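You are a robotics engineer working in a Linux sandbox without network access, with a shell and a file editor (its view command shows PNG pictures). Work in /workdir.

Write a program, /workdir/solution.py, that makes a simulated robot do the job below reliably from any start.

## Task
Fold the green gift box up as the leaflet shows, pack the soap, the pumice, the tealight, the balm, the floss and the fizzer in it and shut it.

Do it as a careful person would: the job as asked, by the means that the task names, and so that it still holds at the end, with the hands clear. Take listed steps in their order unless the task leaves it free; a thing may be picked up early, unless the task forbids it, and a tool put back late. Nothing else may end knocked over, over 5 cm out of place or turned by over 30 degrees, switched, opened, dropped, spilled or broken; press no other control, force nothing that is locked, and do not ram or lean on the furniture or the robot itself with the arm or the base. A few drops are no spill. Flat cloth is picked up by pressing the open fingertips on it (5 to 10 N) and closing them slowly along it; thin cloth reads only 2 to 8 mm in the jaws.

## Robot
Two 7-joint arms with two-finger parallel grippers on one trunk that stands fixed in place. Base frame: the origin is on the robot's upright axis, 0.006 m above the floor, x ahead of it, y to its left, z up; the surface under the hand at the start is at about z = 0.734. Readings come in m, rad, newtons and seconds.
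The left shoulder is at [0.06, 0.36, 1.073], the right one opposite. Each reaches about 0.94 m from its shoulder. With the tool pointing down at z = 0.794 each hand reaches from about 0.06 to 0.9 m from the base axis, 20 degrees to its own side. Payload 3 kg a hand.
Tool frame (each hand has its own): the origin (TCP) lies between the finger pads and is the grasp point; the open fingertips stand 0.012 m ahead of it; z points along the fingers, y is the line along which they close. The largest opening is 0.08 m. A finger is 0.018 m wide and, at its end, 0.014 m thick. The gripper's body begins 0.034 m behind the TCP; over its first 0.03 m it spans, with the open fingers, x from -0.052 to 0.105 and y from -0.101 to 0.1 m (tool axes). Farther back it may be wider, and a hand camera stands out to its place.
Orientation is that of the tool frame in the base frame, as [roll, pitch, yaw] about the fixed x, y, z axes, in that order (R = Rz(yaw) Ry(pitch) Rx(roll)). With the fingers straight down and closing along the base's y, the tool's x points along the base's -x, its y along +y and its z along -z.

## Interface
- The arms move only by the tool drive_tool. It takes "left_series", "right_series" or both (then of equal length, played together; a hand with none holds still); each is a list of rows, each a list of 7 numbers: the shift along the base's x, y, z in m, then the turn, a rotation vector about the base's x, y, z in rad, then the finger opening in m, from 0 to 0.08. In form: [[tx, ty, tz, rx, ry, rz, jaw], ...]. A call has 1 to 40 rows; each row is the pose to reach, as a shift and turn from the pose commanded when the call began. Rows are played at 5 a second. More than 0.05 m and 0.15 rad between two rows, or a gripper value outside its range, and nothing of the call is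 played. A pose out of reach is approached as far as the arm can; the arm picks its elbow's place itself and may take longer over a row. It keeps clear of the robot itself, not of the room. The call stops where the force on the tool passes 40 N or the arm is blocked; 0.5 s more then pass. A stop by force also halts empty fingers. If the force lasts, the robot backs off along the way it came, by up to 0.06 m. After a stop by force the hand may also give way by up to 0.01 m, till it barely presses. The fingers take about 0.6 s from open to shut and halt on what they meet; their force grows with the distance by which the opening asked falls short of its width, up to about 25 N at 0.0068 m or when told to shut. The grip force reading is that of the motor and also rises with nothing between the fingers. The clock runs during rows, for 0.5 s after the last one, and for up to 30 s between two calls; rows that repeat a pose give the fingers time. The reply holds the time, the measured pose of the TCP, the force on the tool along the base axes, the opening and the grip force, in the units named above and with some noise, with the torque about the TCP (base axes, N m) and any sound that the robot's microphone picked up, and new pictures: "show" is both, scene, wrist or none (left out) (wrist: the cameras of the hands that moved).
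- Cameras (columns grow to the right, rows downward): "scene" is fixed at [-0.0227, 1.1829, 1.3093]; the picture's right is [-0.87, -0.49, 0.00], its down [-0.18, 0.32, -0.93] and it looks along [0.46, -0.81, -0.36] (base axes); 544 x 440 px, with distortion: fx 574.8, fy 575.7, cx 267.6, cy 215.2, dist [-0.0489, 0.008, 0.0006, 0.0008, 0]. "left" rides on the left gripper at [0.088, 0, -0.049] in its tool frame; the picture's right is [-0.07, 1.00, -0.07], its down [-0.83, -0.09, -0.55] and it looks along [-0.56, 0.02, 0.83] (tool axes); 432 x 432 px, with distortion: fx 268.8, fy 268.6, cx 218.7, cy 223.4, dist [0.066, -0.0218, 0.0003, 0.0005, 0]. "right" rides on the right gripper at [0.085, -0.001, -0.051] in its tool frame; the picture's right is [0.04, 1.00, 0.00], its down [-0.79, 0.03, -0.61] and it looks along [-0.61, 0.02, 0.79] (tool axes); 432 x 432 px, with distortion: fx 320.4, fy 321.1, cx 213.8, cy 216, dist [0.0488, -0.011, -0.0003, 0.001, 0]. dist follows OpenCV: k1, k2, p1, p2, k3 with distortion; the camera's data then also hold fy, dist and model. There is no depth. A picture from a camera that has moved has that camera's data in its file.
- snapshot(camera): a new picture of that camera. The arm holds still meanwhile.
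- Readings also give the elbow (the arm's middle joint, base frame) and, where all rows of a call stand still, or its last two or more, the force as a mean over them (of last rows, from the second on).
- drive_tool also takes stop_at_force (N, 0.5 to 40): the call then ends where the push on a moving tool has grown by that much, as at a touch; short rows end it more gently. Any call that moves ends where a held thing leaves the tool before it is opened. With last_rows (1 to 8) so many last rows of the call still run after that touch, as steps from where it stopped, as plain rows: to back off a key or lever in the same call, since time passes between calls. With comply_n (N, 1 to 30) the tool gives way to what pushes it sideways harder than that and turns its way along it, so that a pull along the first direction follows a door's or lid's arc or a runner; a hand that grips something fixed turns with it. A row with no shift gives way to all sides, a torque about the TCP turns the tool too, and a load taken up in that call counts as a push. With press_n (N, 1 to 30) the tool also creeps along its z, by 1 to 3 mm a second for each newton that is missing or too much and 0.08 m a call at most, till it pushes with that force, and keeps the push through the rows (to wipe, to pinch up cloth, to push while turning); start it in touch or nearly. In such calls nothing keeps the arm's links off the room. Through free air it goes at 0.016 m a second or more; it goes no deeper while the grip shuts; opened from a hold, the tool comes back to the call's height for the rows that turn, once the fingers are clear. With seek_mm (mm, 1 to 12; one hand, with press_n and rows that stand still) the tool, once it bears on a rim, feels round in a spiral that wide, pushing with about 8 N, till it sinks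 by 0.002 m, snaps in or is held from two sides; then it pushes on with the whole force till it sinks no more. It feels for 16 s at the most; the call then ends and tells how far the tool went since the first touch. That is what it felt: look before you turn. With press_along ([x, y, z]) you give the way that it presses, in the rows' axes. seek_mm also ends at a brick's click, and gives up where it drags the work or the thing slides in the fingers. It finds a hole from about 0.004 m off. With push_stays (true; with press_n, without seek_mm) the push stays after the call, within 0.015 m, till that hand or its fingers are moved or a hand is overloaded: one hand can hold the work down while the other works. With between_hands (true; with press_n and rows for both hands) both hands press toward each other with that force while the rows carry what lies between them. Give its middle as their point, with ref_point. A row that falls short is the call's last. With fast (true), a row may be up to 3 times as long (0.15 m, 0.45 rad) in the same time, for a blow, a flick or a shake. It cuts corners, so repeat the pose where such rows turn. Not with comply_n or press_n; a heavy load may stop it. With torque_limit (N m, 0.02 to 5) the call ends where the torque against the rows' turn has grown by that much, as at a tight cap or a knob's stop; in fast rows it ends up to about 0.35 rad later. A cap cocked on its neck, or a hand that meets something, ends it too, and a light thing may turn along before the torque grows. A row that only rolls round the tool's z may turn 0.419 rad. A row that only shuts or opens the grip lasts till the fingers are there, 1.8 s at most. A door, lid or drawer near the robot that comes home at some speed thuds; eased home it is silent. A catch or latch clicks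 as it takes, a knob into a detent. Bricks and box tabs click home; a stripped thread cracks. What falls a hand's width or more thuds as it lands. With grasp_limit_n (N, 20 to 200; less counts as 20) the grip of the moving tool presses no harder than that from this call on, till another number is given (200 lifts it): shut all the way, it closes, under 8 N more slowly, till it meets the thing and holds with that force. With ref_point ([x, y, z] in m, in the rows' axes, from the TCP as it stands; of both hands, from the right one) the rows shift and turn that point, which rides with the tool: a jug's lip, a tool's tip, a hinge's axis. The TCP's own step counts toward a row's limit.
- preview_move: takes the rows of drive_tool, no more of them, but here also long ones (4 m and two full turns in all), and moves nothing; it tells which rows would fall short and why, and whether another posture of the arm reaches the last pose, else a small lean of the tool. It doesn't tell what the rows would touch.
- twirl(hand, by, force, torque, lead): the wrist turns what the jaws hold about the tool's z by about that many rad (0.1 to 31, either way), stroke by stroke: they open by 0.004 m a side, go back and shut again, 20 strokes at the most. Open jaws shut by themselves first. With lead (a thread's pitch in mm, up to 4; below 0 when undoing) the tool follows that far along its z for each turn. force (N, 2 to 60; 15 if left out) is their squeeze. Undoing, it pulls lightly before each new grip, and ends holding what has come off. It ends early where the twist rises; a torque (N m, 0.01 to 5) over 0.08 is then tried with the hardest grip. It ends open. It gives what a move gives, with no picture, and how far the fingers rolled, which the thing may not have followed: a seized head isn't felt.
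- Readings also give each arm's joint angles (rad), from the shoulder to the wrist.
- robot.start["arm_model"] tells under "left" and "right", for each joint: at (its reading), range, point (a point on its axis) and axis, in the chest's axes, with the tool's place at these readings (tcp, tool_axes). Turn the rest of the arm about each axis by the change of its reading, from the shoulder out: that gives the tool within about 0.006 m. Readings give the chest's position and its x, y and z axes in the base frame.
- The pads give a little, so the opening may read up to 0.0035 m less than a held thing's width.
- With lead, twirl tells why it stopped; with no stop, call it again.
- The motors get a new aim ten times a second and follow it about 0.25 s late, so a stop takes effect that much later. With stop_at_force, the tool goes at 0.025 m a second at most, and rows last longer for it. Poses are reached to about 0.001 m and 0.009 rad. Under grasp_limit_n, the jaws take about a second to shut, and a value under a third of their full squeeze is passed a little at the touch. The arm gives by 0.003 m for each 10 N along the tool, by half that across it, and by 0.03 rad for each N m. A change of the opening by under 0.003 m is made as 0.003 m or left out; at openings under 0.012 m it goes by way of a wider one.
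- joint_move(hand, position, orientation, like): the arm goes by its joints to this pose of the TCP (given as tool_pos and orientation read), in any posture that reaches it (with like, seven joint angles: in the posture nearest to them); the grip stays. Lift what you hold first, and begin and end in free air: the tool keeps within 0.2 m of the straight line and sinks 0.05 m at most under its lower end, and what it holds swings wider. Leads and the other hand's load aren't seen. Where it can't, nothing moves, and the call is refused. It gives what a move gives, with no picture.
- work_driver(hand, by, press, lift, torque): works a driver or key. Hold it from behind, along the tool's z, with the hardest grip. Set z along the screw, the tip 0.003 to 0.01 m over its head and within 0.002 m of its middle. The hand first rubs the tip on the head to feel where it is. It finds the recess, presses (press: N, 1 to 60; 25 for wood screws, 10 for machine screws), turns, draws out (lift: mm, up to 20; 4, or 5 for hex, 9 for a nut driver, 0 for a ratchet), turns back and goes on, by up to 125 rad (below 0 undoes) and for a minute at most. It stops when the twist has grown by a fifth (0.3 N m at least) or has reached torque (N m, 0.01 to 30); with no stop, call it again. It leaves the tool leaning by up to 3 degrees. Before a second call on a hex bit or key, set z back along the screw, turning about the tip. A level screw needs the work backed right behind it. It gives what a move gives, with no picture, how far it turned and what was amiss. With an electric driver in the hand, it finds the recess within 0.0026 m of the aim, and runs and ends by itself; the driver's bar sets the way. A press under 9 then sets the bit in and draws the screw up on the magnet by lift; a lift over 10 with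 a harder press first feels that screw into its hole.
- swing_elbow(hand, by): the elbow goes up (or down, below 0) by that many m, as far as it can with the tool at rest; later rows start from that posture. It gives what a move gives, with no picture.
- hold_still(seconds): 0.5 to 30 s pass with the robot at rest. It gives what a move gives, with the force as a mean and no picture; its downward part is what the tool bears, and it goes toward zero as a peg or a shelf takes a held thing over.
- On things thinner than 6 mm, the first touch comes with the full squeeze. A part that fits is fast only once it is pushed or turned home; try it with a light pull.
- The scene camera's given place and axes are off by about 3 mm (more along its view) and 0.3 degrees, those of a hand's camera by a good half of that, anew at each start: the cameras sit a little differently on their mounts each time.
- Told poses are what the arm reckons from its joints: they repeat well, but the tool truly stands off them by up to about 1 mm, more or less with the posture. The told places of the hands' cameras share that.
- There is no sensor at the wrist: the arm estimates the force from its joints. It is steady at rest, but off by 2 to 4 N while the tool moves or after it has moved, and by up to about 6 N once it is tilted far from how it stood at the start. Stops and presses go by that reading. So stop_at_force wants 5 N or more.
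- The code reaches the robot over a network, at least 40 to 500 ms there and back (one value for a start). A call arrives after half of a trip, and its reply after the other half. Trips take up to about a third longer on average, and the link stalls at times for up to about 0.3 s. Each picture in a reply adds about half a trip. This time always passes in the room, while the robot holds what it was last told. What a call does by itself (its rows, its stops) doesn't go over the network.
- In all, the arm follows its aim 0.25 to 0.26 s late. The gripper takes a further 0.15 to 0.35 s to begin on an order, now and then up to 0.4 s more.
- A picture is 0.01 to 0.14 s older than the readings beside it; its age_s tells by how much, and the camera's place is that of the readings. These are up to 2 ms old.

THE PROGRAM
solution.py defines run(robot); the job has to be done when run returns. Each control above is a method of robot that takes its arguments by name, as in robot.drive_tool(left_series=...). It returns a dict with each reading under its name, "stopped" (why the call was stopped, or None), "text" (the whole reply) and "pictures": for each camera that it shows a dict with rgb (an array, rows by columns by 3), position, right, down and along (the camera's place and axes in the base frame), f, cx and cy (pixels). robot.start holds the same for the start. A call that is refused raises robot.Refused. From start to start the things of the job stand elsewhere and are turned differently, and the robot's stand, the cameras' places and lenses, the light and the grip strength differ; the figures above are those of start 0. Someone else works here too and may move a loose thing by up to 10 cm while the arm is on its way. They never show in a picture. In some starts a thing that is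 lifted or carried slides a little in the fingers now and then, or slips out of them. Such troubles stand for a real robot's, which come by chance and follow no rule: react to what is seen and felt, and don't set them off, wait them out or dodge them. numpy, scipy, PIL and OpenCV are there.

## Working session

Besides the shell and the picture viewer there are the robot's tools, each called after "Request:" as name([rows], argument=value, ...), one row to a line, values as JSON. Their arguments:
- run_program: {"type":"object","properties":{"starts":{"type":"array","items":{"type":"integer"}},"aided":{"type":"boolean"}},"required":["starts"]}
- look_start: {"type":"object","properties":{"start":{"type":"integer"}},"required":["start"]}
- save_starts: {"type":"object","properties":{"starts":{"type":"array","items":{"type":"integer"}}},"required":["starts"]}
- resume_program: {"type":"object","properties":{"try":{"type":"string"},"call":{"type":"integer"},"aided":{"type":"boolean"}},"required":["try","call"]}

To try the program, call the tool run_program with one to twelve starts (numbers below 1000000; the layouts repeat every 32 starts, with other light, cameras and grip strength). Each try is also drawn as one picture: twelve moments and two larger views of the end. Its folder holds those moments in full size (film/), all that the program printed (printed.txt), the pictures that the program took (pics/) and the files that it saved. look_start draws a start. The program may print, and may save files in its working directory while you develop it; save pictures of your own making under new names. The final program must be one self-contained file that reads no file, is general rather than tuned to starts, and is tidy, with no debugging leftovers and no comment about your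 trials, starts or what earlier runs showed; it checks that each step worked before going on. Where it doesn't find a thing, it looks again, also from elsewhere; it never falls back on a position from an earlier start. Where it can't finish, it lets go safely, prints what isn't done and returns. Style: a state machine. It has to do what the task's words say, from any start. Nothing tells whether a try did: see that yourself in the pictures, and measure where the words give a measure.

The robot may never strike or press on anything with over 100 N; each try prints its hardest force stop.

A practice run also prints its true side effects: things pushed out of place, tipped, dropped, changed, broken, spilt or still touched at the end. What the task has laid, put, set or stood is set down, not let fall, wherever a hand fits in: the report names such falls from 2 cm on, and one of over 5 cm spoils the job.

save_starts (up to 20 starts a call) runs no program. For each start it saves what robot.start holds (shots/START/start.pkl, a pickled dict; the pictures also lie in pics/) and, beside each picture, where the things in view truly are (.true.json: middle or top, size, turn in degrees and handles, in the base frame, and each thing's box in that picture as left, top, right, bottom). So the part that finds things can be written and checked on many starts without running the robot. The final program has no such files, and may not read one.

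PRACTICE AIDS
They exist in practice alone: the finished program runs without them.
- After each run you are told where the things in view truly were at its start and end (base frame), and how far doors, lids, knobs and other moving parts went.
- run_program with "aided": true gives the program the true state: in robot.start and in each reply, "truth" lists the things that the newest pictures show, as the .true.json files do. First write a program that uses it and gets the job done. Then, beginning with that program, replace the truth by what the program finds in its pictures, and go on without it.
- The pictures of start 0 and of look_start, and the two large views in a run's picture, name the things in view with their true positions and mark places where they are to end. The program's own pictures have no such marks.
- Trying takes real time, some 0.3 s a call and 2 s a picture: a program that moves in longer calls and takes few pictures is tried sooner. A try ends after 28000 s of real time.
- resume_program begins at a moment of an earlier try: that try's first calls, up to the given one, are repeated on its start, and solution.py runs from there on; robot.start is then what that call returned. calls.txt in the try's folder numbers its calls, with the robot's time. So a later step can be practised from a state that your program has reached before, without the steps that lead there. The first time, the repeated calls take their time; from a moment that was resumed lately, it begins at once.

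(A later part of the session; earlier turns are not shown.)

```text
truly, parts that move: green gift box left side turns from 90 (shut) to 0 (open) degrees: 0 at the start, 0 to 156.8 on the way, 90.8 at the end; green gift box left back ear turns from 90 (shut) to 0 (open) degrees: 0 at the start, -67 to 154.5 on the way, 89.3 at the end; green gift box left front ear turns from 90 (shut) to 0 (open) degrees: 0 at the start, -67.1 to 160.1 on the way, 89.5 at the end; green gift box left lid wing turns from 90 (shut) to 0 (open) degrees: 0 at the start, -0.1 to 103.5 on the way, 87.3 at the end; green gift box right front ear turns from 90 (shut) to 0 (open) degrees: 0 at the start, -62.7 to 162.4 on the way, 89.5 at the end; green gift box back wall turns from 90 (shut) to 0 (open) degrees: -0 at the start, -0.1 to 90.7 on the way, 86.6 at the end; green gift box front wall turns from 90 (shut) to 0 (open) degrees: -0 at the start, -0.1 to 91.6 on the way, 89.2 at the end; green gift box right side turns from 90 (shut) to 0 (open) degrees: 0 at the start, 0 to 155.4 on the way, 91.5 at the end
raise_sides: the fizzer is not in the grip as it should be
The box is folded, packed and shut.

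start 1029: the program ran to its end; ended at 868 s after 400 calls; force stops 0; side effects: none; picture: runs/086_start1029/film.png
truly, at the start (base frame, m): green gift box middle [0.622, -0.068, 0.739], turned -78.0 degrees; soap middle [0.692, -0.247, 0.746], turned 173.0 degrees; green gift box inside top [0.624, -0.068, 0.741], turned -78.0 degrees; pumice middle [0.862, -0.164, 0.747], turned 115.0 degrees; tealight middle [0.762, 0.386, 0.746], turned 106.0 degrees; balm middle [0.839, -0.248, 0.747], turned 28.0 degrees; floss middle [0.671, 0.264, 0.747], turned 128.0 degrees; fizzer middle [0.791, 0.193, 0.748], turned -176.0 degrees; green gift box right front ear middle [0.563, -0.194, 0.739], turned to 0.0 degrees (shut 90.0, open 0.0); green gift box right side middle [0.646, -0.176, 0.739], turned to 0.0 degrees (shut 90.0, open 0.0); green gift box right back ear middle [0.726, -0.158, 0.739], turned to 0.0 degrees (shut 90.0, open 0.0); green gift box front wall middle [0.541, -0.086, 0.739], turned to -0.0 degrees (shut 90.0, open 0.0); green gift box wall top middle [0.519, -0.091, 0.739], turned to -0.0 degrees (shut 90.0, open 0.0); green gift box inner wall middle [0.497, -0.096, 0.739], turned to -0.0 degrees (shut 90.0, open 0.0); green gift box left back ear middle [0.679, 0.057, 0.739], turned to 0.0 degrees (shut 90.0, open 0.0); green gift box back wall middle [0.703, -0.05, 0.739], turned to -0.0 degrees (shut 90.0, open 0.0)
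truly, at the end (base frame, m): green gift box middle [0.588, -0.001, 0.739], turned -85.0 degrees; green gift box inside top [0.59, -0.001, 0.741], turned -85.0 degrees; green gift box right lid wing middle [0.6, -0.088, 0.765], turned to 86.9 degrees (shut 90.0, open 0.0); green gift box left lid wing middle [0.586, 0.087, 0.765], turned to 87.5 degrees (shut 90.0, open 0.0); green gift box right side middle [0.595, -0.092, 0.759], turned to 89.6 degrees (shut 90.0, open 0.0); green gift box left side middle [0.581, 0.09, 0.759], turned to 91.5 degrees (shut 90.0, open 0.0); green gift box lid middle [0.595, 0.0, 0.778], turned to 92.6 degrees (shut 90.0, open 0.0); green gift box back wall middle [0.653, 0.004, 0.759], turned to 86.5 degrees (shut 90.0, open 0.0); green gift box wall top middle [0.527, -0.006, 0.777], turned to 94.2 degrees (shut 90.0, open 0.0); green gift box lid flap middle [0.535, -0.005, 0.765], turned to 86.3 degrees (shut 90.0, open 0.0); green gift box inner wall middle [0.531, -0.006, 0.758], turned to 84.8 degrees (shut 90.0, open 0.0); green gift box front wall middle [0.524, -0.006, 0.759], turned to 89.2 degrees (shut 90.0, open 0.0)
truly, parts that move: green gift box right front ear turns from 90 (shut) to 0 (open) degrees: 0 at the start, -47.4 to 163.2 on the way, 89.5 at the end; green gift box right side turns from 90 (shut) to 0 (open) degrees: 0 at the start, 0 to 151 on the way, 89.6 at the end; green gift box right back ear turns from 90 (shut) to 0 (open) degrees: 0 at the start, -47.3 to 161 on the way, 89.2 at the end; green gift box front wall turns from 90 (shut) to 0 (open) degrees: -0 at the start, -0.1 to 91.6 on the way, 89.2 at the end; green gift box wall top turns from 90 (shut) to 0 (open) degrees: -0 at the start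, -0 to 98.4 on the way, 94.2 at the end; green gift box inner wall turns from 90 (shut) to 0 (open) degrees: -0 at the start, -0 to 102.2 on the way, 84.8 at the end; green gift box left back ear turns from 90 (shut) to 0 (open) degrees: 0 at the start, -65.9 to 155.3 on the way, 89.3 at the end; green gift box back wall turns from 90 (shut) to 0 (open) degrees: -0 at the start, -0.1 to 90.7 on the way, 86.5 at the end
The box is folded, packed and shut.

start 1031: the program ran to its end; ended at 860 s after 422 calls; force stops 0; side effects: none; picture: runs/086_start1031/film.png
truly, at the start (base frame, m): green gift box middle [0.568, 0.012, 0.743], turned -111.0 degrees; soap middle [0.749, 0.186, 0.751], turned 145.0 degrees; green gift box inside top [0.57, 0.011, 0.745], turned -111.0 degrees; pumice middle [0.395, 0.244, 0.751], turned 177.0 degrees; tealight middle [0.528, -0.158, 0.75], turned 146.0 degrees; balm middle [0.608, -0.187, 0.751], turned -88.0 degrees; floss middle [0.455, -0.206, 0.75], turned -57.0 degrees; fizzer middle [0.449, 0.308, 0.752], turned 121.0 degrees; green gift box left front ear middle [0.528, 0.145, 0.743], turned to 0.0 degrees (shut 90.0, open 0.0); green gift box right lid wing middle [0.686, -0.14, 0.743], turned to 0.0 degrees (shut 90.0, open 0.0); green gift box right back ear middle [0.606, -0.12, 0.743], turned to 0.0 degrees (shut 90.0, open 0.0); green gift box left side middle [0.607, 0.115, 0.743], turned to 0.0 degrees (shut 90.0, open 0.0); green gift box inner wall middle [0.449, 0.057, 0.743], turned to 0.0 degrees (shut 90.0, open 0.0); green gift box wall top middle [0.469, 0.049, 0.743], turned to -0.0 degrees (shut 90.0, open 0.0); green gift box front wall middle [0.49, 0.041, 0.743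], turned to -0.0 degrees (shut 90.0, open 0.0); green gift box right side middle [0.529, -0.092, 0.743], turned to 0.0 degrees (shut 90.0, open 0.0)
truly, at the end (base frame, m): green gift box middle [0.475, 0.016, 0.743], turned -86.0 degrees; green gift box inside top [0.477, 0.016, 0.745], turned -86.0 degrees; green gift box left lid wing middle [0.474, 0.103, 0.768], turned to 87.5 degrees (shut 90.0, open 0.0); green gift box right lid wing middle [0.485, -0.072, 0.768], turned to 87.5 degrees (shut 90.0, open 0.0); green gift box left side middle [0.469, 0.106, 0.763], turned to 91.5 degrees (shut 90.0, open 0.0); green gift box right side middle [0.481, -0.075, 0.763], turned to 91.5 degrees (shut 90.0, open 0.0); green gift box lid middle [0.482, 0.016, 0.781], turned to 93.3 degrees (shut 90.0, open 0.0); green gift box back wall middle [0.54, 0.02, 0.763], turned to 86.6 degrees (shut 90.0, open 0.0); green gift box wall top middle [0.414, 0.012, 0.781], turned to 95.0 degrees (shut 90.0, open 0.0); green gift box lid flap middle [0.422, 0.012, 0.767], turned to 85.7 degrees (shut 90.0, open 0.0); green gift box inner wall middle [0.418, 0.012, 0.762], turned to 83.9 degrees (shut 90.0, open 0.0); green gift box front wall middle [0.411, 0.011, 0.763], turned to 89.2 degrees (shut 90.0, open 0.0)
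truly, parts that move: green gift box left front ear turns from 90 (shut) to 0 (open) degrees: 0 at the start, -66.8 to 165 on the way, 89.5 at the end; green gift box right lid wing turns from 90 (shut) to 0 (open) degrees: 0 at the start, -0.4 to 104 on the way, 87.5 at the end; green gift box right back ear turns from 90 (shut) to 0 (open) degrees: 0 at the start, -65.6 to 160 on the way, 89.3 at the end; green gift box left side turns from 90 (shut) to 0 (open) degrees: 0 at the start, 0 to 156.7 on the way, 91.5 at the end; green gift box inner wall turns from 90 (shut) to 0 (open) degrees: 0 at the start, 0 to 109.1 on the way, 83.9 at the end; green gift box wall top turns from 90 (shut) to 0 (open) degrees: -0 at the start, -0 to 98.2 on the way, 95 at the end; green gift box front wall turns from 90 (shut) to 0 (open) degrees: -0 at the start, -0.1 to 91.7 on the way, 89.2 at the end; green gift box right side turns from 90 (shut) to 0 (open) degrees: 0 at the start, 0 to 156.3 on the way, 91.5 at the end
The box is folded, packed and shut.

start 1032: the program ran to its end; ended at 900 s after 389 calls; force stops 0; side effects: none; picture: runs/086_start1032/film.png
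truly, at the start (base frame, m): green gift box middle [0.599, -0.145, 0.742], turned -67.0 degrees; soap middle [0.765, -0.337, 0.751], turned 108.0 degrees; green gift box inside top [0.601, -0.145, 0.744], turned -67.0 degrees; pumice middle [0.682, -0.324, 0.75], turned 88.0 degrees; tealight middle [0.842, 0.001, 0.749], turned -4.0 degrees; balm middle [0.623, 0.154, 0.75], turned 162.0 degrees; floss middle [0.533, -0.41, 0.749], turned -66.0 degrees; fizzer middle [0.544, 0.057, 0.751], turned 165.0 degrees; green gift box left side middle [0.556, -0.043, 0.742], turned to 0.0 degrees (shut 90.0, open 0.0); green gift box left front ear middle [0.479, -0.076, 0.742], turned to 0.0 degrees (shut 90.0, open 0.0); green gift box left back ear middle [0.632, -0.011, 0.742], turned to 0.0 degrees (shut 90.0, open 0.0); green gift box inner wall middle [0.482, -0.195, 0.742], turned to 0.0 degrees (shut 90.0, open 0.0); green gift box wall top middle [0.502, -0.186, 0.742], turned to -0.0 degrees (shut 90.0, open 0.0); green gift box right front ear middle [0.565, -0.28, 0.742], turned to 0.0 degrees (shut 90.0, open 0.0); green gift box front wall middle [0.523, -0.178, 0.742], turned to -0.0 degrees (shut 90.0, open 0.0); green gift box left lid wing middle [0.711, 0.012, 0.742], turned to 0.0 degrees (shut 90.0, open 0.0)
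truly, at the end (base frame, m): green gift box middle [0.576, -0.007, 0.742], turned -94.0 degrees; green gift box inside top [0.578, -0.007, 0.744], turned -94.0 degrees; green gift box right lid wing middle [0.574, -0.094, 0.767], turned to 87.3 degrees (shut 90.0, open 0.0); green gift box left lid wing middle [0.588, 0.08, 0.767], turned to 87.4 degrees (shut 90.0, open 0.0); green gift box right side middle [0.569, -0.098, 0.761], turned to 90.7 degrees (shut 90.0, open 0.0); green gift box left side middle [0.583, 0.084, 0.761], turned to 91.0 degrees (shut 90.0, open 0.0); green gift box lid middle [0.584, -0.007, 0.781], turned to 92.6 degrees (shut 90.0, open 0.0); green gift box back wall middle [0.641, -0.012, 0.761], turned to 86.5 degrees (shut 90.0, open 0.0); green gift box wall top middle [0.516, -0.002, 0.78], turned to 91.9 degrees (shut 90.0, open 0.0); green gift box lid flap middle [0.524, -0.003, 0.767], turned to 86.3 degrees (shut 90.0, open 0.0); green gift box inner wall middle [0.519, -0.002, 0.761], turned to 87.1 degrees (shut 90.0, open 0.0); green gift box front wall middle [0.512, -0.002, 0.761], turned to 89.2 degrees (shut 90.0, open 0.0); leaflet middle [1.055, -0.024, 0.873], turned -98.0 degrees
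truly, parts that move: green gift box left side turns from 90 (shut) to 0 (open) degrees: 0 at the start, 0 to 155.2 on the way, 91 at the end; green gift box left front ear turns from 90 (shut) to 0 (open) degrees: 0 at the start, -62.1 to 159.2 on the way, 89.5 at the end; green gift box left back ear turns from 90 (shut) to 0 (open) degrees: 0 at the start, -62.1 to 159.3 on the way, 89.3 at the end; green gift box inner wall turns from 90 (shut) to 0 (open) degrees: 0 at the start, 0 to 108.9 on the way, 87.1 at the end; green gift box wall top turns from 90 (shut) to 0 (open) degrees: -0 at the start, -0 to 98.3 on the way, 91.9 at the end; green gift box right front ear turns from 90 (shut) to 0 (open) degrees: 0 at the start, -63.7 to 160 on the way, 89.5 at the end; green gift box front wall turns from 90 (shut) to 0 (open) degrees: -0 at the start, -0 to 91.6 on the way, 89.2 at the end; green gift box left lid wing turns from 90 (shut) to 0 (open) degrees: 0 at the start, -0.1 to 104 on the way, 87.4 at the end
The box is folded, packed and shut.

start 1034: the program ran to its end; ended at 832 s after 384 calls; force stops 0; side effects: none; picture: runs/086_start1034/film.png
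truly, at the start (base frame, m): green gift box middle [0.567, -0.193, 0.733], turned -52.0 degrees; soap middle [0.657, 0.117, 0.74], turned -72.0 degrees; green gift box inside top [0.568, -0.192, 0.734], turned -52.0 degrees; pumice middle [0.557, -0.563, 0.741], turned -51.0 degrees; tealight middle [0.502, -0.403, 0.739], turned 83.0 degrees; balm middle [0.556, 0.187, 0.741], turned 161.0 degrees; floss middle [0.548, 0.062, 0.74], turned 121.0 degrees; fizzer middle [0.638, -0.414, 0.741], turned 123.0 degrees; green gift box inner wall middle [0.466, -0.271, 0.733], turned to 0.0 degrees (shut 90.0, open 0.0); green gift box wall top middle [0.483, -0.258, 0.733], turned to -0.0 degrees (shut 90.0, open 0.0); green gift box front wall middle [0.501, -0.244, 0.733], turned to -0.0 degrees (shut 90.0, open 0.0); green gift box right front ear middle [0.568, -0.332, 0.733], turned to 0.0 degrees (shut 90.0, open 0.0); green gift box left side middle [0.499, -0.106, 0.733], turned to 0.0 degrees (shut 90.0, open 0.0); green gift box left front ear middle [0.433, -0.157, 0.733], turned to 0.0 degrees (shut 90.0, open 0.0); green gift box left back ear middle [0.565, -0.056, 0.733], turned to 0.0 degrees (shut 90.0, open 0.0); green gift box right side middle [0.634, -0.281, 0.733], turned to 0.0 degrees (shut 90.0, open 0.0)
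truly, at the end (base frame, m): green gift box middle [0.526, -0.004, 0.733], turned -93.0 degrees; green gift box inside top [0.528, -0.005, 0.734], turned -93.0 degrees; green gift box left lid wing middle [0.535, 0.083, 0.757], turned to 87.3 degrees (shut 90.0, open 0.0); green gift box right lid wing middle [0.526, -0.092, 0.757], turned to 87.3 degrees (shut 90.0, open 0.0); green gift box left side middle [0.531, 0.087, 0.752], turned to 90.9 degrees (shut 90.0, open 0.0); green gift box right side middle [0.521, -0.096, 0.752], turned to 90.8 degrees (shut 90.0, open 0.0); green gift box lid middle [0.533, -0.005, 0.771], turned to 93.3 degrees (shut 90.0, open 0.0); green gift box back wall middle [0.591, -0.008, 0.752], turned to 86.6 degrees (shut 90.0, open 0.0); green gift box wall top middle [0.465, -0.001, 0.771], turned to 93.5 degrees (shut 90.0, open 0.0); green gift box lid flap middle [0.473, -0.002, 0.756], turned to 85.7 degrees (shut 90.0, open 0.0); green gift box inner wall middle [0.469, -0.001, 0.752], turned to 85.6 degrees (shut 90.0, open 0.0); green gift box front wall middle [0.462, -0.001, 0.752], turned to 89.2 degrees (shut 90.0, open 0.0); leaflet middle [0.962, -0.242, 0.864], turned -94.0 degrees
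truly, parts that move: green gift box inner wall turns from 90 (shut) to 0 (open) degrees: 0 at the start, 0 to 105.8 on the way, 85.6 at the end; green gift box wall top turns from 90 (shut) to 0 (open) degrees: -0 at the start, -0 to 98.3 on the way, 93.5 at the end; green gift box front wall turns from 90 (shut) to 0 (open) degrees: -0 at the start, -0 to 91.6 on the way, 89.2 at the end; green gift box right front ear turns from 90 (shut) to 0 (open) degrees: 0 at the start, -62.9 to 160 on the way, 89.5 at the end; green gift box left side turns from 90 (shut) to 0 (open) degrees: 0 at the start, 0 to 156.3 on the way, 90.9 at the end; green gift box left front ear turns from 90 (shut) to 0 (open) degrees: 0 at the start, -65.4 to 160.6 on the way, 89.5 at the end; green gift box left back ear turns from 90 (shut) to 0 (open) degrees: 0 at the start, -65.3 to 155.7 on the way, 89.3 at the end; green gift box right side turns from 90 (shut) to 0 (open) degrees: 0 at the start, 0 to 155.5 on the way, 90.8 at the end
The box is folded, packed and shut.

start 1035: the program ran to its end; ended at 846 s after 422 calls; force stops 0; side effects: none; picture: runs/086_start1035/film.png
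truly, at the start (base frame, m): green gift box middle [0.627, 0.002, 0.748], turned -174.0 degrees; soap middle [0.673, 0.228, 0.756], turned 77.0 degrees; green gift box inside top [0.627, 0.0, 0.75], turned -174.0 degrees; pumice middle [0.608, -0.335, 0.756], turned -113.0 degrees; tealight middle [0.509, 0.273, 0.756], turned 127.0 degrees; balm middle [0.458, 0.15, 0.755], turned 116.0 degrees; floss middle [0.497, -0.197, 0.756], turned -106.0 degrees; fizzer middle [0.807, -0.287, 0.756], turned 113.0 degrees; green gift box right lid wing middle [0.545, -0.172, 0.748], turned to 0.0 degrees (shut 90.0, open 0.0); green gift box lid flap middle [0.653, -0.231, 0.748], turned to 0.0 degrees (shut 90.0, open 0.0); green gift box right back ear middle [0.527, -0.092, 0.748], turned to 0.0 degrees (shut 90.0, open 0.0); green gift box lid middle [0.645, -0.158, 0.748], turned to -0.0 degrees (shut 90.0, open 0.0); green gift box back wall middle [0.636, -0.081, 0.748], turned to -0.0 degrees (shut 90.0, open 0.0); green gift box right front ear middle [0.508, 0.073, 0.748], turned to 0.0 degrees (shut 90.0, open 0.0); green gift box inner wall middle [0.613, 0.129, 0.748], turned to 0.0 degrees (shut 90.0, open 0.0); green gift box wall top middle [0.615, 0.107, 0.748], turned to -0.0 degrees (shut 90.0, open 0.0)
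truly, at the end (base frame, m): green gift box middle [0.534, 0.003, 0.748], turned -87.0 degrees; green gift box inside top [0.536, 0.003, 0.75], turned -87.0 degrees; green gift box right lid wing middle [0.543, -0.084, 0.774], turned to 87.2 degrees (shut 90.0, open 0.0); green gift box left lid wing middle [0.534, 0.091, 0.774], turned to 87.2 degrees (shut 90.0, open 0.0); green gift box right side middle [0.539, -0.088, 0.768], turned to 90.3 degrees (shut 90.0, open 0.0); green gift box left side middle [0.529, 0.094, 0.768], turned to 90.4 degrees (shut 90.0, open 0.0); green gift box lid middle [0.541, 0.003, 0.788], turned to 92.4 degrees (shut 90.0, open 0.0); green gift box back wall middle [0.599, 0.006, 0.768], turned to 86.5 degrees (shut 90.0, open 0.0); green gift box wall top middle [0.473, 0.0, 0.787], turned to 88.7 degrees (shut 90.0, open 0.0); green gift box lid flap middle [0.481, 0.0, 0.774], turned to 86.4 degrees (shut 90.0, open 0.0); green gift box inner wall middle [0.477, 0.0, 0.768], turned to 90.3 degrees (shut 90.0, open 0.0); green gift box front wall middle [0.47, 0.0, 0.768], turned to 89.2 degrees (shut 90.0, open 0.0); leaflet middle [1.026, -0.147, 0.88], turned -77.0 degrees
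truly, parts that move: green gift box right lid wing turns from 90 (shut) to 0 (open) degrees: 0 at the start, 0 to 104.4 on the way, 87.2 at the end; green gift box lid flap turns from 90 (shut) to 0 (open) degrees: 0 at the start, -10.4 to 107.4 on the way, 86.4 at the end; green gift box right back ear turns from 90 (shut) to 0 (open) degrees: 0 at the start, -59.1 to 156.7 on the way, 89.2 at the end; green gift box lid turns from 90 (shut) to 0 (open) degrees: -0 at the start, -0.4 to 92.4 on the way, 92.4 at the end; green gift box back wall turns from 90 (shut) to 0 (open) degrees: -0 at the start, -0.2 to 90.6 on the way, 86.5 at the end; green gift box right front ear turns from 90 (shut) to 0 (open) degrees: 0 at the start, -59.2 to 159 on the way, 89.5 at the end; green gift box inner wall turns from 90 (shut) to 0 (open) degrees: 0 at the start, 0 to 110 on the way, 90.3 at the end; green gift box wall top turns from 90 (shut) to 0 (open) degrees: -0 at the start, -0 to 98.2 on the way, 88.7 at the end
pack: stopped in row 10 (left hand): the held thing left the tool; the commanded pose is now the measured one
The box is folded, packed and shut.

start 1047: the program ran to its end; ended at 914 s after 432 calls; force stops 0; side effects: none; picture: runs/086_start1047/film.png
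truly, at the start (base frame, m): green gift box middle [0.595, -0.038, 0.735], turned -104.0 degrees; soap middle [0.716, -0.231, 0.743], turned -61.0 degrees; green gift box inside top [0.597, -0.038, 0.737], turned -104.0 degrees; pumice middle [0.52, -0.222, 0.743], turned -34.0 degrees; tealight middle [0.505, 0.289, 0.742], turned 49.0 degrees; balm middle [0.519, -0.28, 0.743], turned -177.0 degrees; floss middle [0.412, 0.207, 0.742], turned -145.0 degrees; fizzer middle [0.709, 0.106, 0.743], turned 34.0 degrees; green gift box right front ear middle [0.487, -0.125, 0.735], turned to 0.0 degrees (shut 90.0, open 0.0); green gift box right side middle [0.569, -0.145, 0.735], turned to 0.0 degrees (shut 90.0, open 0.0); green gift box right back ear middle [0.649, -0.164, 0.735], turned to 0.0 degrees (shut 90.0, open 0.0); green gift box front wall middle [0.514, -0.018, 0.735], turned to -0.0 degrees (shut 90.0, open 0.0); green gift box wall top middle [0.492, -0.012, 0.735], turned to -0.0 degrees (shut 90.0, open 0.0); green gift box right lid wing middle [0.73, -0.174, 0.735], turned to 0.0 degrees (shut 90.0, open 0.0); green gift box inner wall middle [0.471, -0.007, 0.735], turned to 0.0 degrees (shut 90.0, open 0.0); green gift box left side middle [0.621, 0.07, 0.735], turned to 0.0 degrees (shut 90.0, open 0.0)
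truly, at the end (base frame, m): green gift box middle [0.493, -0.004, 0.735], turned -87.0 degrees; green gift box inside top [0.495, -0.004, 0.737], turned -87.0 degrees; green gift box left lid wing middle [0.492, 0.084, 0.76], turned to 87.5 degrees (shut 90.0, open 0.0); green gift box right lid wing middle [0.503, -0.091, 0.76], turned to 87.5 degrees (shut 90.0, open 0.0); green gift box left side middle [0.488, 0.087, 0.754], turned to 91.5 degrees (shut 90.0, open 0.0); green gift box right side middle [0.499, -0.095, 0.754], turned to 91.5 degrees (shut 90.0, open 0.0); green gift box lid middle [0.5, -0.003, 0.774], turned to 92.7 degrees (shut 90.0, open 0.0); green gift box back wall middle [0.558, 0.0, 0.754], turned to 86.5 degrees (shut 90.0, open 0.0); green gift box wall top middle [0.432, -0.008, 0.773], turned to 94.9 degrees (shut 90.0, open 0.0); green gift box lid flap middle [0.44, -0.007, 0.76], turned to 86.2 degrees (shut 90.0, open 0.0); green gift box inner wall middle [0.436, -0.007, 0.754], turned to 84.0 degrees (shut 90.0, open 0.0); green gift box front wall middle [0.429, -0.008, 0.754], turned to 89.3 degrees (shut 90.0, open 0.0); leaflet middle [0.956, 0.03, 0.866], turned -86.0 degrees
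truly, parts that move: green gift box right front ear turns from 90 (shut) to 0 (open) degrees: 0 at the start, -67.7 to 159.7 on the way, 89.5 at the end; green gift box right side turns from 90 (shut) to 0 (open) degrees: 0 at the start, 0 to 157 on the way, 91.5 at the end; green gift box right back ear turns from 90 (shut) to 0 (open) degrees: 0 at the start, -67.7 to 157.7 on the way, 89.3 at the end; green gift box front wall turns from 90 (shut) to 0 (open) degrees: -0 at the start, -0 to 91.7 on the way, 89.3 at the end; green gift box wall top turns from 90 (shut) to 0 (open) degrees: -0 at the start, -0 to 98.8 on the way, 94.9 at the end; green gift box right lid wing turns from 90 (shut) to 0 (open) degrees: 0 at the start, 0 to 102.6 on the way, 87.5 at the end; green gift box inner wall turns from 90 (shut) to 0 (open) degrees: 0 at the start, 0 to 109.9 on the way, 84 at the end; green gift box left side turns from 90 (shut) to 0 (open) degrees: 0 at the start, 0 to 156.1 on the way, 91.5 at the end
raise_sides: stopped in row 4 (right hand): the held thing left the tool; the commanded pose is now the measured one
pack: stopped in row 15 (left hand): the held thing left the tool; the commanded pose is now the measured one
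The box is folded, packed and shut.

start 1048: the program ran to its end; ended at 851 s after 383 calls; force stops 0; side effects: none; picture: runs/086_start1048/film.png
truly, at the start (base frame, m): green gift box middle [0.602, 0.003, 0.747], turned -96.0 degrees; soap middle [0.562, 0.367, 0.754], turned -137.0 degrees; green gift box inside top [0.603, 0.003, 0.748], turned -96.0 degrees; pumice middle [0.491, -0.189, 0.756], turned 140.0 degrees; tealight middle [0.536, 0.239, 0.754], turned 140.0 degrees; balm middle [0.522, -0.31, 0.754], turned -125.0 degrees; floss middle [0.687, -0.172, 0.754], turned -48.0 degrees; fizzer middle [0.72, 0.34, 0.755], turned -84.0 degrees; green gift box left front ear middle [0.53, 0.122, 0.747], turned to 0.0 degrees (shut 90.0, open 0.0); green gift box right back ear middle [0.671, -0.116, 0.747], turned to 0.0 degrees (shut 90.0, open 0.0); green gift box left side middle [0.614, 0.113, 0.747], turned to 0.0 degrees (shut 90.0, open 0.0); green gift box right side middle [0.589, -0.107, 0.747], turned to 0.0 degrees (shut 90.0, open 0.0); green gift box right lid wing middle [0.753, -0.116, 0.747], turned to 0.0 degrees (shut 90.0, open 0.0); green gift box inner wall middle [0.475, 0.017, 0.747], turned to 0.0 degrees (shut 90.0, open 0.0); green gift box wall top middle [0.497, 0.015, 0.747], turned to -0.0 degrees (shut 90.0, open 0.0); green gift box right front ear middle [0.505, -0.097, 0.747], turned to 0.0 degrees (shut 90.0, open 0.0)
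truly, at the end (base frame, m): green gift box middle [0.545, 0.002, 0.747], turned -91.0 degrees; green gift box inside top [0.547, 0.002, 0.748], turned -91.0 degrees; green gift box left lid wing middle [0.551, 0.09, 0.772], turned to 87.6 degrees (shut 90.0, open 0.0); green gift box right lid wing middle [0.548, -0.086, 0.772], turned to 87.6 degrees (shut 90.0, open 0.0); green gift box left side middle [0.547, 0.093, 0.766], turned to 91.5 degrees (shut 90.0, open 0.0); green gift box right side middle [0.544, -0.089, 0.766], turned to 91.5 degrees (shut 90.0, open 0.0); green gift box lid middle [0.553, 0.002, 0.786], turned to 92.4 degrees (shut 90.0, open 0.0); green gift box back wall middle [0.611, 0.001, 0.766], turned to 86.5 degrees (shut 90.0, open 0.0); green gift box wall top middle [0.484, 0.003, 0.785], turned to 95.0 degrees (shut 90.0, open 0.0); green gift box lid flap middle [0.493, 0.003, 0.772], turned to 86.4 degrees (shut 90.0, open 0.0); green gift box inner wall middle [0.488, 0.003, 0.766], turned to 84.0 degrees (shut 90.0, open 0.0); green gift box front wall middle [0.481, 0.003, 0.766], turned to 89.2 degrees (shut 90.0, open 0.0)
truly, parts that move: green gift box left front ear turns from 90 (shut) to 0 (open) degrees: 0 at the start, -65.3 to 163.9 on the way, 89.5 at the end; green gift box right back ear turns from 90 (shut) to 0 (open) degrees: 0 at the start, -62.7 to 153.7 on the way, 89.3 at the end; green gift box left side turns from 90 (shut) to 0 (open) degrees: 0 at the start, -0.1 to 156.3 on the way, 91.5 at the end; green gift box right side turns from 90 (shut) to 0 (open) degrees: 0 at the start, 0 to 155.5 on the way, 91.5 at the end; green gift box right lid wing turns from 90 (shut) to 0 (open) degrees: 0 at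 the start, -0.2 to 103.8 on the way, 87.6 at the end; green gift box inner wall turns from 90 (shut) to 0 (open) degrees: 0 at the start, 0 to 108.2 on the way, 84 at the end; green gift box wall top turns from 90 (shut) to 0 (open) degrees: -0 at the start, -0 to 98.5 on the way, 95 at the end; green gift box right front ear turns from 90 (shut) to 0 (open) degrees: 0 at the start, -62.8 to 160.7 on the way, 89.5 at the end
The box is folded, packed and shut.

start 1050: the program ran to its end; ended at 814 s after 372 calls; force stops 0; side effects: none; picture: runs/086_start1050/film.png
truly, at the start (base frame, m): green gift box middle [0.608, 0.095, 0.742], turned -59.0 degrees; soap middle [0.518, 0.386, 0.75], turned -71.0 degrees; green gift box inside top [0.61, 0.096, 0.743], turned -59.0 degrees; pumice middle [0.558, 0.292, 0.75], turned 138.0 degrees; tealight middle [0.577, -0.171, 0.748], turned 74.0 degrees; balm middle [0.618, -0.132, 0.749], turned -117.0 degrees; floss middle [0.706, -0.307, 0.75], turned -155.0 degrees; fizzer middle [0.627, 0.386, 0.75], turned 149.0 degrees; green gift box right front ear middle [0.594, -0.043, 0.742], turned to 0.0 degrees (shut 90.0, open 0.0); green gift box right side middle [0.666, 0.0, 0.742], turned to 0.0 degrees (shut 90.0, open 0.0); green gift box wall top middle [0.518, 0.04, 0.742], turned to -0.0 degrees (shut 90.0, open 0.0); green gift box inner wall middle [0.499, 0.028, 0.742], turned to -0.0 degrees (shut 90.0, open 0.0); green gift box front wall middle [0.537, 0.051, 0.742], turned to -0.0 degrees (shut 90.0, open 0.0); green gift box left side middle [0.55, 0.189, 0.742], turned to 0.0 degrees (shut 90.0, open 0.0); green gift box left front ear middle [0.479, 0.145, 0.742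], turned to 0.0 degrees (shut 90.0, open 0.0); green gift box right back ear middle [0.736, 0.044, 0.742], turned to 0.0 degrees (shut 90.0, open 0.0)
truly, at the end (base frame, m): green gift box middle [0.578, -0.001, 0.742], turned -88.0 degrees; green gift box inside top [0.58, -0.001, 0.743], turned -88.0 degrees; green gift box left lid wing middle [0.579, 0.087, 0.767], turned to 87.5 degrees (shut 90.0, open 0.0); green gift box right lid wing middle [0.587, -0.088, 0.767], turned to 87.3 degrees (shut 90.0, open 0.0); green gift box left side middle [0.575, 0.09, 0.761], turned to 91.5 degrees (shut 90.0, open 0.0); green gift box right side middle [0.582, -0.092, 0.761], turned to 90.6 degrees (shut 90.0, open 0.0); green gift box lid middle [0.586, 0.0, 0.781], turned to 92.6 degrees (shut 90.0, open 0.0); green gift box back wall middle [0.644, 0.002, 0.761], turned to 86.5 degrees (shut 90.0, open 0.0); green gift box wall top middle [0.517, -0.003, 0.78], turned to 93.0 degrees (shut 90.0, open 0.0); green gift box lid flap middle [0.526, -0.003, 0.767], turned to 86.3 degrees (shut 90.0, open 0.0); green gift box inner wall middle [0.521, -0.003, 0.761], turned to 85.9 degrees (shut 90.0, open 0.0); green gift box front wall middle [0.514, -0.003, 0.761], turned to 89.2 degrees (shut 90.0, open 0.0); leaflet middle [1.021, 0.09, 0.873], turned -81.0 degrees
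truly, parts that move: green gift box right front ear turns from 90 (shut) to 0 (open) degrees: 0 at the start, -59.6 to 163.6 on the way, 89.5 at the end; green gift box right side turns from 90 (shut) to 0 (open) degrees: 0 at the start, 0 to 154.5 on the way, 90.6 at the end; green gift box wall top turns from 90 (shut) to 0 (open) degrees: -0 at the start, -0 to 98.5 on the way, 93 at the end; green gift box inner wall turns from 90 (shut) to 0 (open) degrees: -0 at the start, -0 to 109.9 on the way, 85.9 at the end; green gift box front wall turns from 90 (shut) to 0 (open) degrees: -0 at the start, -0.1 to 91.5 on the way, 89.2 at the end; green gift box left side turns from 90 (shut) to 0 (open) degrees: 0 at the start, 0 to 156.8 on the way, 91.5 at the end; green gift box left front ear turns from 90 (shut) to 0 (open) degrees: 0 at the start, -66.9 to 159.1 on the way, 89.5 at the end; green gift box right back ear turns from 90 (shut) to 0 (open) degrees: 0 at the start, -59.5 to 159.5 on the way, 89.3 at the end
The box is folded, packed and shut.

start 1051: the program ran to its end; ended at 873 s after 379 calls; force stops 0; side effects: none; picture: runs/086_start1051/film.png
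truly, at the start (base frame, m): green gift box middle [0.569, 0.106, 0.743], turned -86.0 degrees; soap middle [0.697, 0.343, 0.75], turned -92.0 degrees; green gift box inside top [0.571, 0.106, 0.744], turned -86.0 degrees; pumice middle [0.55, -0.274, 0.751], turned 87.0 degrees; tealight middle [0.629, 0.334, 0.75], turned 158.0 degrees; balm middle [0.637, -0.231, 0.751], turned -108.0 degrees; floss middle [0.469, 0.378, 0.75], turned -27.0 degrees; fizzer middle [0.562, -0.111, 0.751], turned -25.0 degrees; green gift box right back ear middle [0.659, 0.001, 0.743], turned to 0.0 degrees (shut 90.0, open 0.0); green gift box right side middle [0.576, -0.005, 0.743], turned to 0.0 degrees (shut 90.0, open 0.0); green gift box left front ear middle [0.478, 0.211, 0.743], turned to 0.0 degrees (shut 90.0, open 0.0); green gift box right lid wing middle [0.739, 0.016, 0.743], turned to 0.0 degrees (shut 90.0, open 0.0); green gift box left side middle [0.562, 0.216, 0.743], turned to 0.0 degrees (shut 90.0, open 0.0); green gift box wall top middle [0.464, 0.099, 0.743], turned to -0.0 degrees (shut 90.0, open 0.0); green gift box front wall middle [0.486, 0.101, 0.743], turned to -0.0 degrees (shut 90.0, open 0.0); green gift box inner wall middle [0.442, 0.098, 0.743], turned to 0.0 degrees (shut 90.0, open 0.0)
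truly, at the end (base frame, m): green gift box middle [0.542, 0.009, 0.743], turned -84.0 degrees; green gift box inside top [0.544, 0.009, 0.744], turned -84.0 degrees; green gift box right lid wing middle [0.556, -0.078, 0.768], turned to 87.3 degrees (shut 90.0, open 0.0); green gift box left lid wing middle [0.537, 0.097, 0.768], turned to 87.2 degrees (shut 90.0, open 0.0); green gift box right side middle [0.552, -0.082, 0.762], turned to 90.6 degrees (shut 90.0, open 0.0); green gift box left side middle [0.532, 0.1, 0.762], turned to 90.5 degrees (shut 90.0, open 0.0); green gift box lid middle [0.549, 0.01, 0.782], turned to 92.7 degrees (shut 90.0, open 0.0); green gift box back wall middle [0.607, 0.016, 0.762], turned to 86.5 degrees (shut 90.0, open 0.0); green gift box wall top middle [0.481, 0.002, 0.781], turned to 92.2 degrees (shut 90.0, open 0.0); green gift box lid flap middle [0.489, 0.003, 0.768], turned to 85.6 degrees (shut 90.0, open 0.0); green gift box inner wall middle [0.485, 0.003, 0.762], turned to 87.3 degrees (shut 90.0, open 0.0); green gift box front wall middle [0.478, 0.002, 0.762], turned to 89.2 degrees (shut 90.0, open 0.0); leaflet middle [0.982, 0.092, 0.874], turned -84.0 degrees
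truly, parts that move: green gift box right back ear turns from 90 (shut) to 0 (open) degrees: 0 at the start, -62.6 to 153.8 on the way, 89.3 at the end; green gift box right side turns from 90 (shut) to 0 (open) degrees: 0 at the start, 0 to 155.4 on the way, 90.6 at the end; green gift box left front ear turns from 90 (shut) to 0 (open) degrees: 0 at the start, -64.7 to 159.7 on the way, 89.5 at the end; green gift box right lid wing turns from 90 (shut) to 0 (open) degrees: 0 at the start, -0.5 to 103 on the way, 87.3 at the end; green gift box left side turns from 90 (shut) to 0 (open) degrees: 0 at the start, 0 to 156 on the way, 90.5 at the end; green gift box wall top turns from 90 (shut) to 0 (open) degrees: -0 at the start, -0 to 98.3 on the way, 92.2 at the end; green gift box front wall turns from 90 (shut) to 0 (open) degrees: -0 at the start, -0 to 91.6 on the way, 89.2 at the end; green gift box inner wall turns from 90 (shut) to 0 (open) degrees: 0 at the start, 0 to 100.5 on the way, 87.3 at the end
pack: the floss is no longer under the hand
The box is folded, packed and shut.
```

```bash
cd /workdir; md5sum solution.py; ls runs | tail -15; ls runs/086_start1026; cat runs/086_start1026/printed.txt | tail -40; ls runs/086_start1026/pics | tail -40
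```

```text
ff7e80531a6cf59c6c9628b772ee6e62  solution.py
085_start353
085_start358
085_start366
086_start1026
086_start1027
086_start1028
086_start1029
086_start1031
086_start1032
086_start1034
086_start1035
086_start1047
086_start1048
086_start1050
086_start1051
calls.txt
film
film.png
pics
printed.txt
solution.py
shut_lid: stopped in row 21 (left hand): the force on the tool passed its limit at 43 N (the readings are from after the stop); the commanded pose is now the measured one
shut_lid: stopped in row 19 (left hand): the force on the tool passed its limit at 43 N (the readings are from after the stop); the commanded pose is now the measured one
shut_lid: stopped in row 23 (right hand): the force on the tool passed its limit at 41 N (the readings are from after the stop); the commanded pose is now the measured one
shut_lid: stopped in row 10 (left hand): the force on the tool passed its limit at 40 N (the readings are from after the stop); the commanded pose is now the measured one
shut_lid: stopped in row 10 (left hand): the force on the tool passed its limit at 48 N (the readings are from after the stop); the commanded pose is now the measured one
Stopped: could not shut the lid. Not done: shut the box.
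397_left.json
397_left.png
398_right.json
398_right.png
407_left.json
407_left.png
409_left.json
409_left.png
418_left.json
418_left.png
419_right.json
419_right.png
436_left.json
436_left.png
437_right.json
437_right.png
439_left.json
439_left.png
440_right.json
440_right.png
455_left.json
455_left.png
456_right.json
456_right.png
458_left.json
458_left.png
459_right.json
459_right.png
474_left.json
474_left.png
475_right.json
475_right.png
494_left.json
494_left.png
495_right.json
495_right.png
514_left.json
514_left.png
515_right.json
515_right.png
```

View /workdir/runs/086_start1026/film.png

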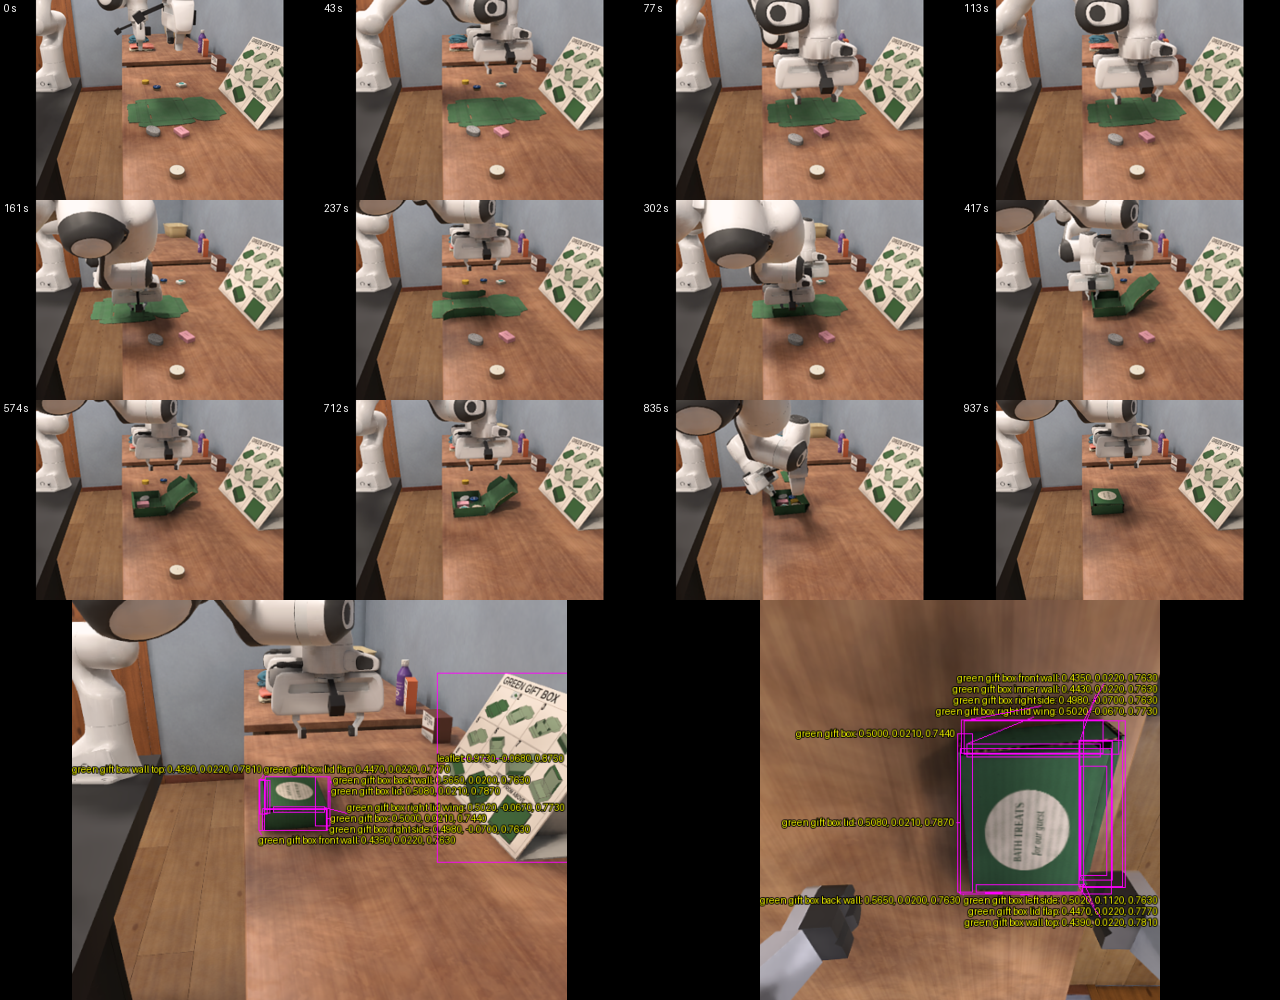

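```bash
cd /workdir; tail -130 runs/086_start1026/calls.txt | cut -c1-220; ls runs/086_start1026/film
```

```text
335 666.5 s snapshot
336 671.5 s drive_tool
337 671.6 s snapshot
338 674.4 s drive_tool
339 676.1 s drive_tool
340 681.5 s drive_tool
341 684.0 s drive_tool
342 685.0 s drive_tool
343 687.1 s drive_tool
344 688.1 s drive_tool
345 689.8 s drive_tool
346 691.3 s drive_tool
347 695.7 s drive_tool
348 695.7 s snapshot
349 695.8 s snapshot
350 697.9 s drive_tool
351 701.3 s joint_move
352 704.3 s joint_move
353 705.4 s drive_tool
354 708.8 s joint_move
355 711.8 s joint_move
356 714.5 s drive_tool
357 714.6 s snapshot
358 717.9 s drive_tool
359 718.0 s snapshot
360 720.8 s drive_tool
361 722.7 s drive_tool
362 726.5 s drive_tool
363 729.8 s drive_tool
364 730.8 s drive_tool
365 732.5 s drive_tool
366 733.9 s drive_tool
367 736.7 s drive_tool
368 736.7 s snapshot
369 736.8 s snapshot
370 738.9 s drive_tool
371 741.9 s joint_move
372 745.0 s joint_move
373 746.2 s drive_tool
374 750.4 s drive_tool
375 752.7 s drive_tool
376 759.7 s drive_tool
377 763.5 s drive_tool
378 768.2 s drive_tool
379 769.9 s drive_tool
380 771.7 s drive_tool
381 773.7 s drive_tool
382 776.0 s drive_tool
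383 780.2 s drive_tool
384 781.2 s joint_move
385 781.2 s snapshot
386 781.3 s snapshot
387 783.4 s drive_tool
388 783.4 s snapshot
389 783.5 s snapshot
390 785.4 s drive_tool
391 786.5 s drive_tool
392 790.7 s drive_tool
393 793.1 s drive_tool
394 797.6 s drive_tool
395 801.7 s drive_tool
396 806.0 s drive_tool
397 807.5 s drive_tool
398 809.3 s drive_tool
399 811.0 s drive_tool
400 813.4 s drive_tool
401 817.6 s drive_tool
402 818.8 s joint_move
403 818.8 s snapshot
404 818.9 s snapshot
405 820.9 s drive_tool
406 820.9 s snapshot
407 821.0 s snapshot
408 822.8 s drive_tool
409 824.1 s drive_tool
410 828.4 s drive_tool
411 830.8 s drive_tool
412 834.8 s drive_tool
413 838.7 s drive_tool
414 843.9 s drive_tool
415 845.8 s drive_tool
416 847.4 s drive_tool
417 850.0 s drive_tool
418 852.3 s drive_tool
419 856.2 s drive_tool
420 857.2 s joint_move
421 857.3 s snapshot
422 857.4 s snapshot
423 859.1 s drive_tool
424 862.1 s drive_tool
425 865.4 s drive_tool
426 867.8 s drive_tool
427 869.6 s drive_tool
428 872.5 s drive_tool
429 874.7 s drive_tool
430 876.5 s drive_tool
431 877.4 s drive_tool
432 879.6 s drive_tool
433 881.0 s drive_tool
434 883.5 s drive_tool
435 884.9 s drive_tool
436 886.2 s drive_tool
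437 889.0 s drive_tool
438 890.6 s drive_tool
439 893.9 s drive_tool
440 894.0 s snapshot
441 894.1 s snapshot
442 895.8 s drive_tool
443 898.8 s drive_tool
444 902.1 s drive_tool
445 905.3 s drive_tool
446 907.0 s drive_tool
447 910.0 s drive_tool
448 912.2 s drive_tool
449 913.9 s drive_tool
450 914.9 s drive_tool
451 917.0 s drive_tool
452 918.4 s drive_tool
453 920.9 s drive_tool
454 922.2 s drive_tool
455 923.6 s drive_tool
456 926.3 s drive_tool
457 927.9 s drive_tool
458 931.3 s drive_tool
459 931.3 s snapshot
460 931.4 s snapshot
461 933.4 s drive_tool
462 934.8 s drive_tool
463 935.7 s drive_tool
464 936.7 s drive_tool
00_0s.png
01_43s.png
02_77s.png
03_113s.png
04_161s.png
05_237s.png
06_302s.png
07_417s.png
08_574s.png
09_712s.png
10_835s.png
11_937s.png
```

```bash
cd /workdir; python3 - <<'E'
from PIL import Image
import glob
fs=sorted(glob.glob('runs/086_start1026/pics/*.png'))[-20:]
W=5
im=Image.new('RGB',(432*W,432*4))
for i,f in enumerate(fs):
    im.paste(Image.open(f).resize((432,432)),((i%W)*432,(i//W)*432))
im.save('/tmp/m.png');print(fs)
E
```

```text
['runs/086_start1026/pics/397_left.png', 'runs/086_start1026/pics/398_right.png', 'runs/086_start1026/pics/407_left.png', 'runs/086_start1026/pics/409_left.png', 'runs/086_start1026/pics/418_left.png', 'runs/086_start1026/pics/419_right.png', 'runs/086_start1026/pics/436_left.png', 'runs/086_start1026/pics/437_right.png', 'runs/086_start1026/pics/439_left.png', 'runs/086_start1026/pics/440_right.png', 'runs/086_start1026/pics/455_left.png', 'runs/086_start1026/pics/456_right.png', 'runs/086_start1026/pics/458_left.png', 'runs/086_start1026/pics/459_right.png', 'runs/086_start1026/pics/474_left.png', 'runs/086_start1026/pics/475_right.png', 'runs/086_start1026/pics/494_left.png', 'runs/086_start1026/pics/495_right.png',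 'runs/086_start1026/pics/514_left.png', 'runs/086_start1026/pics/515_right.png']
```

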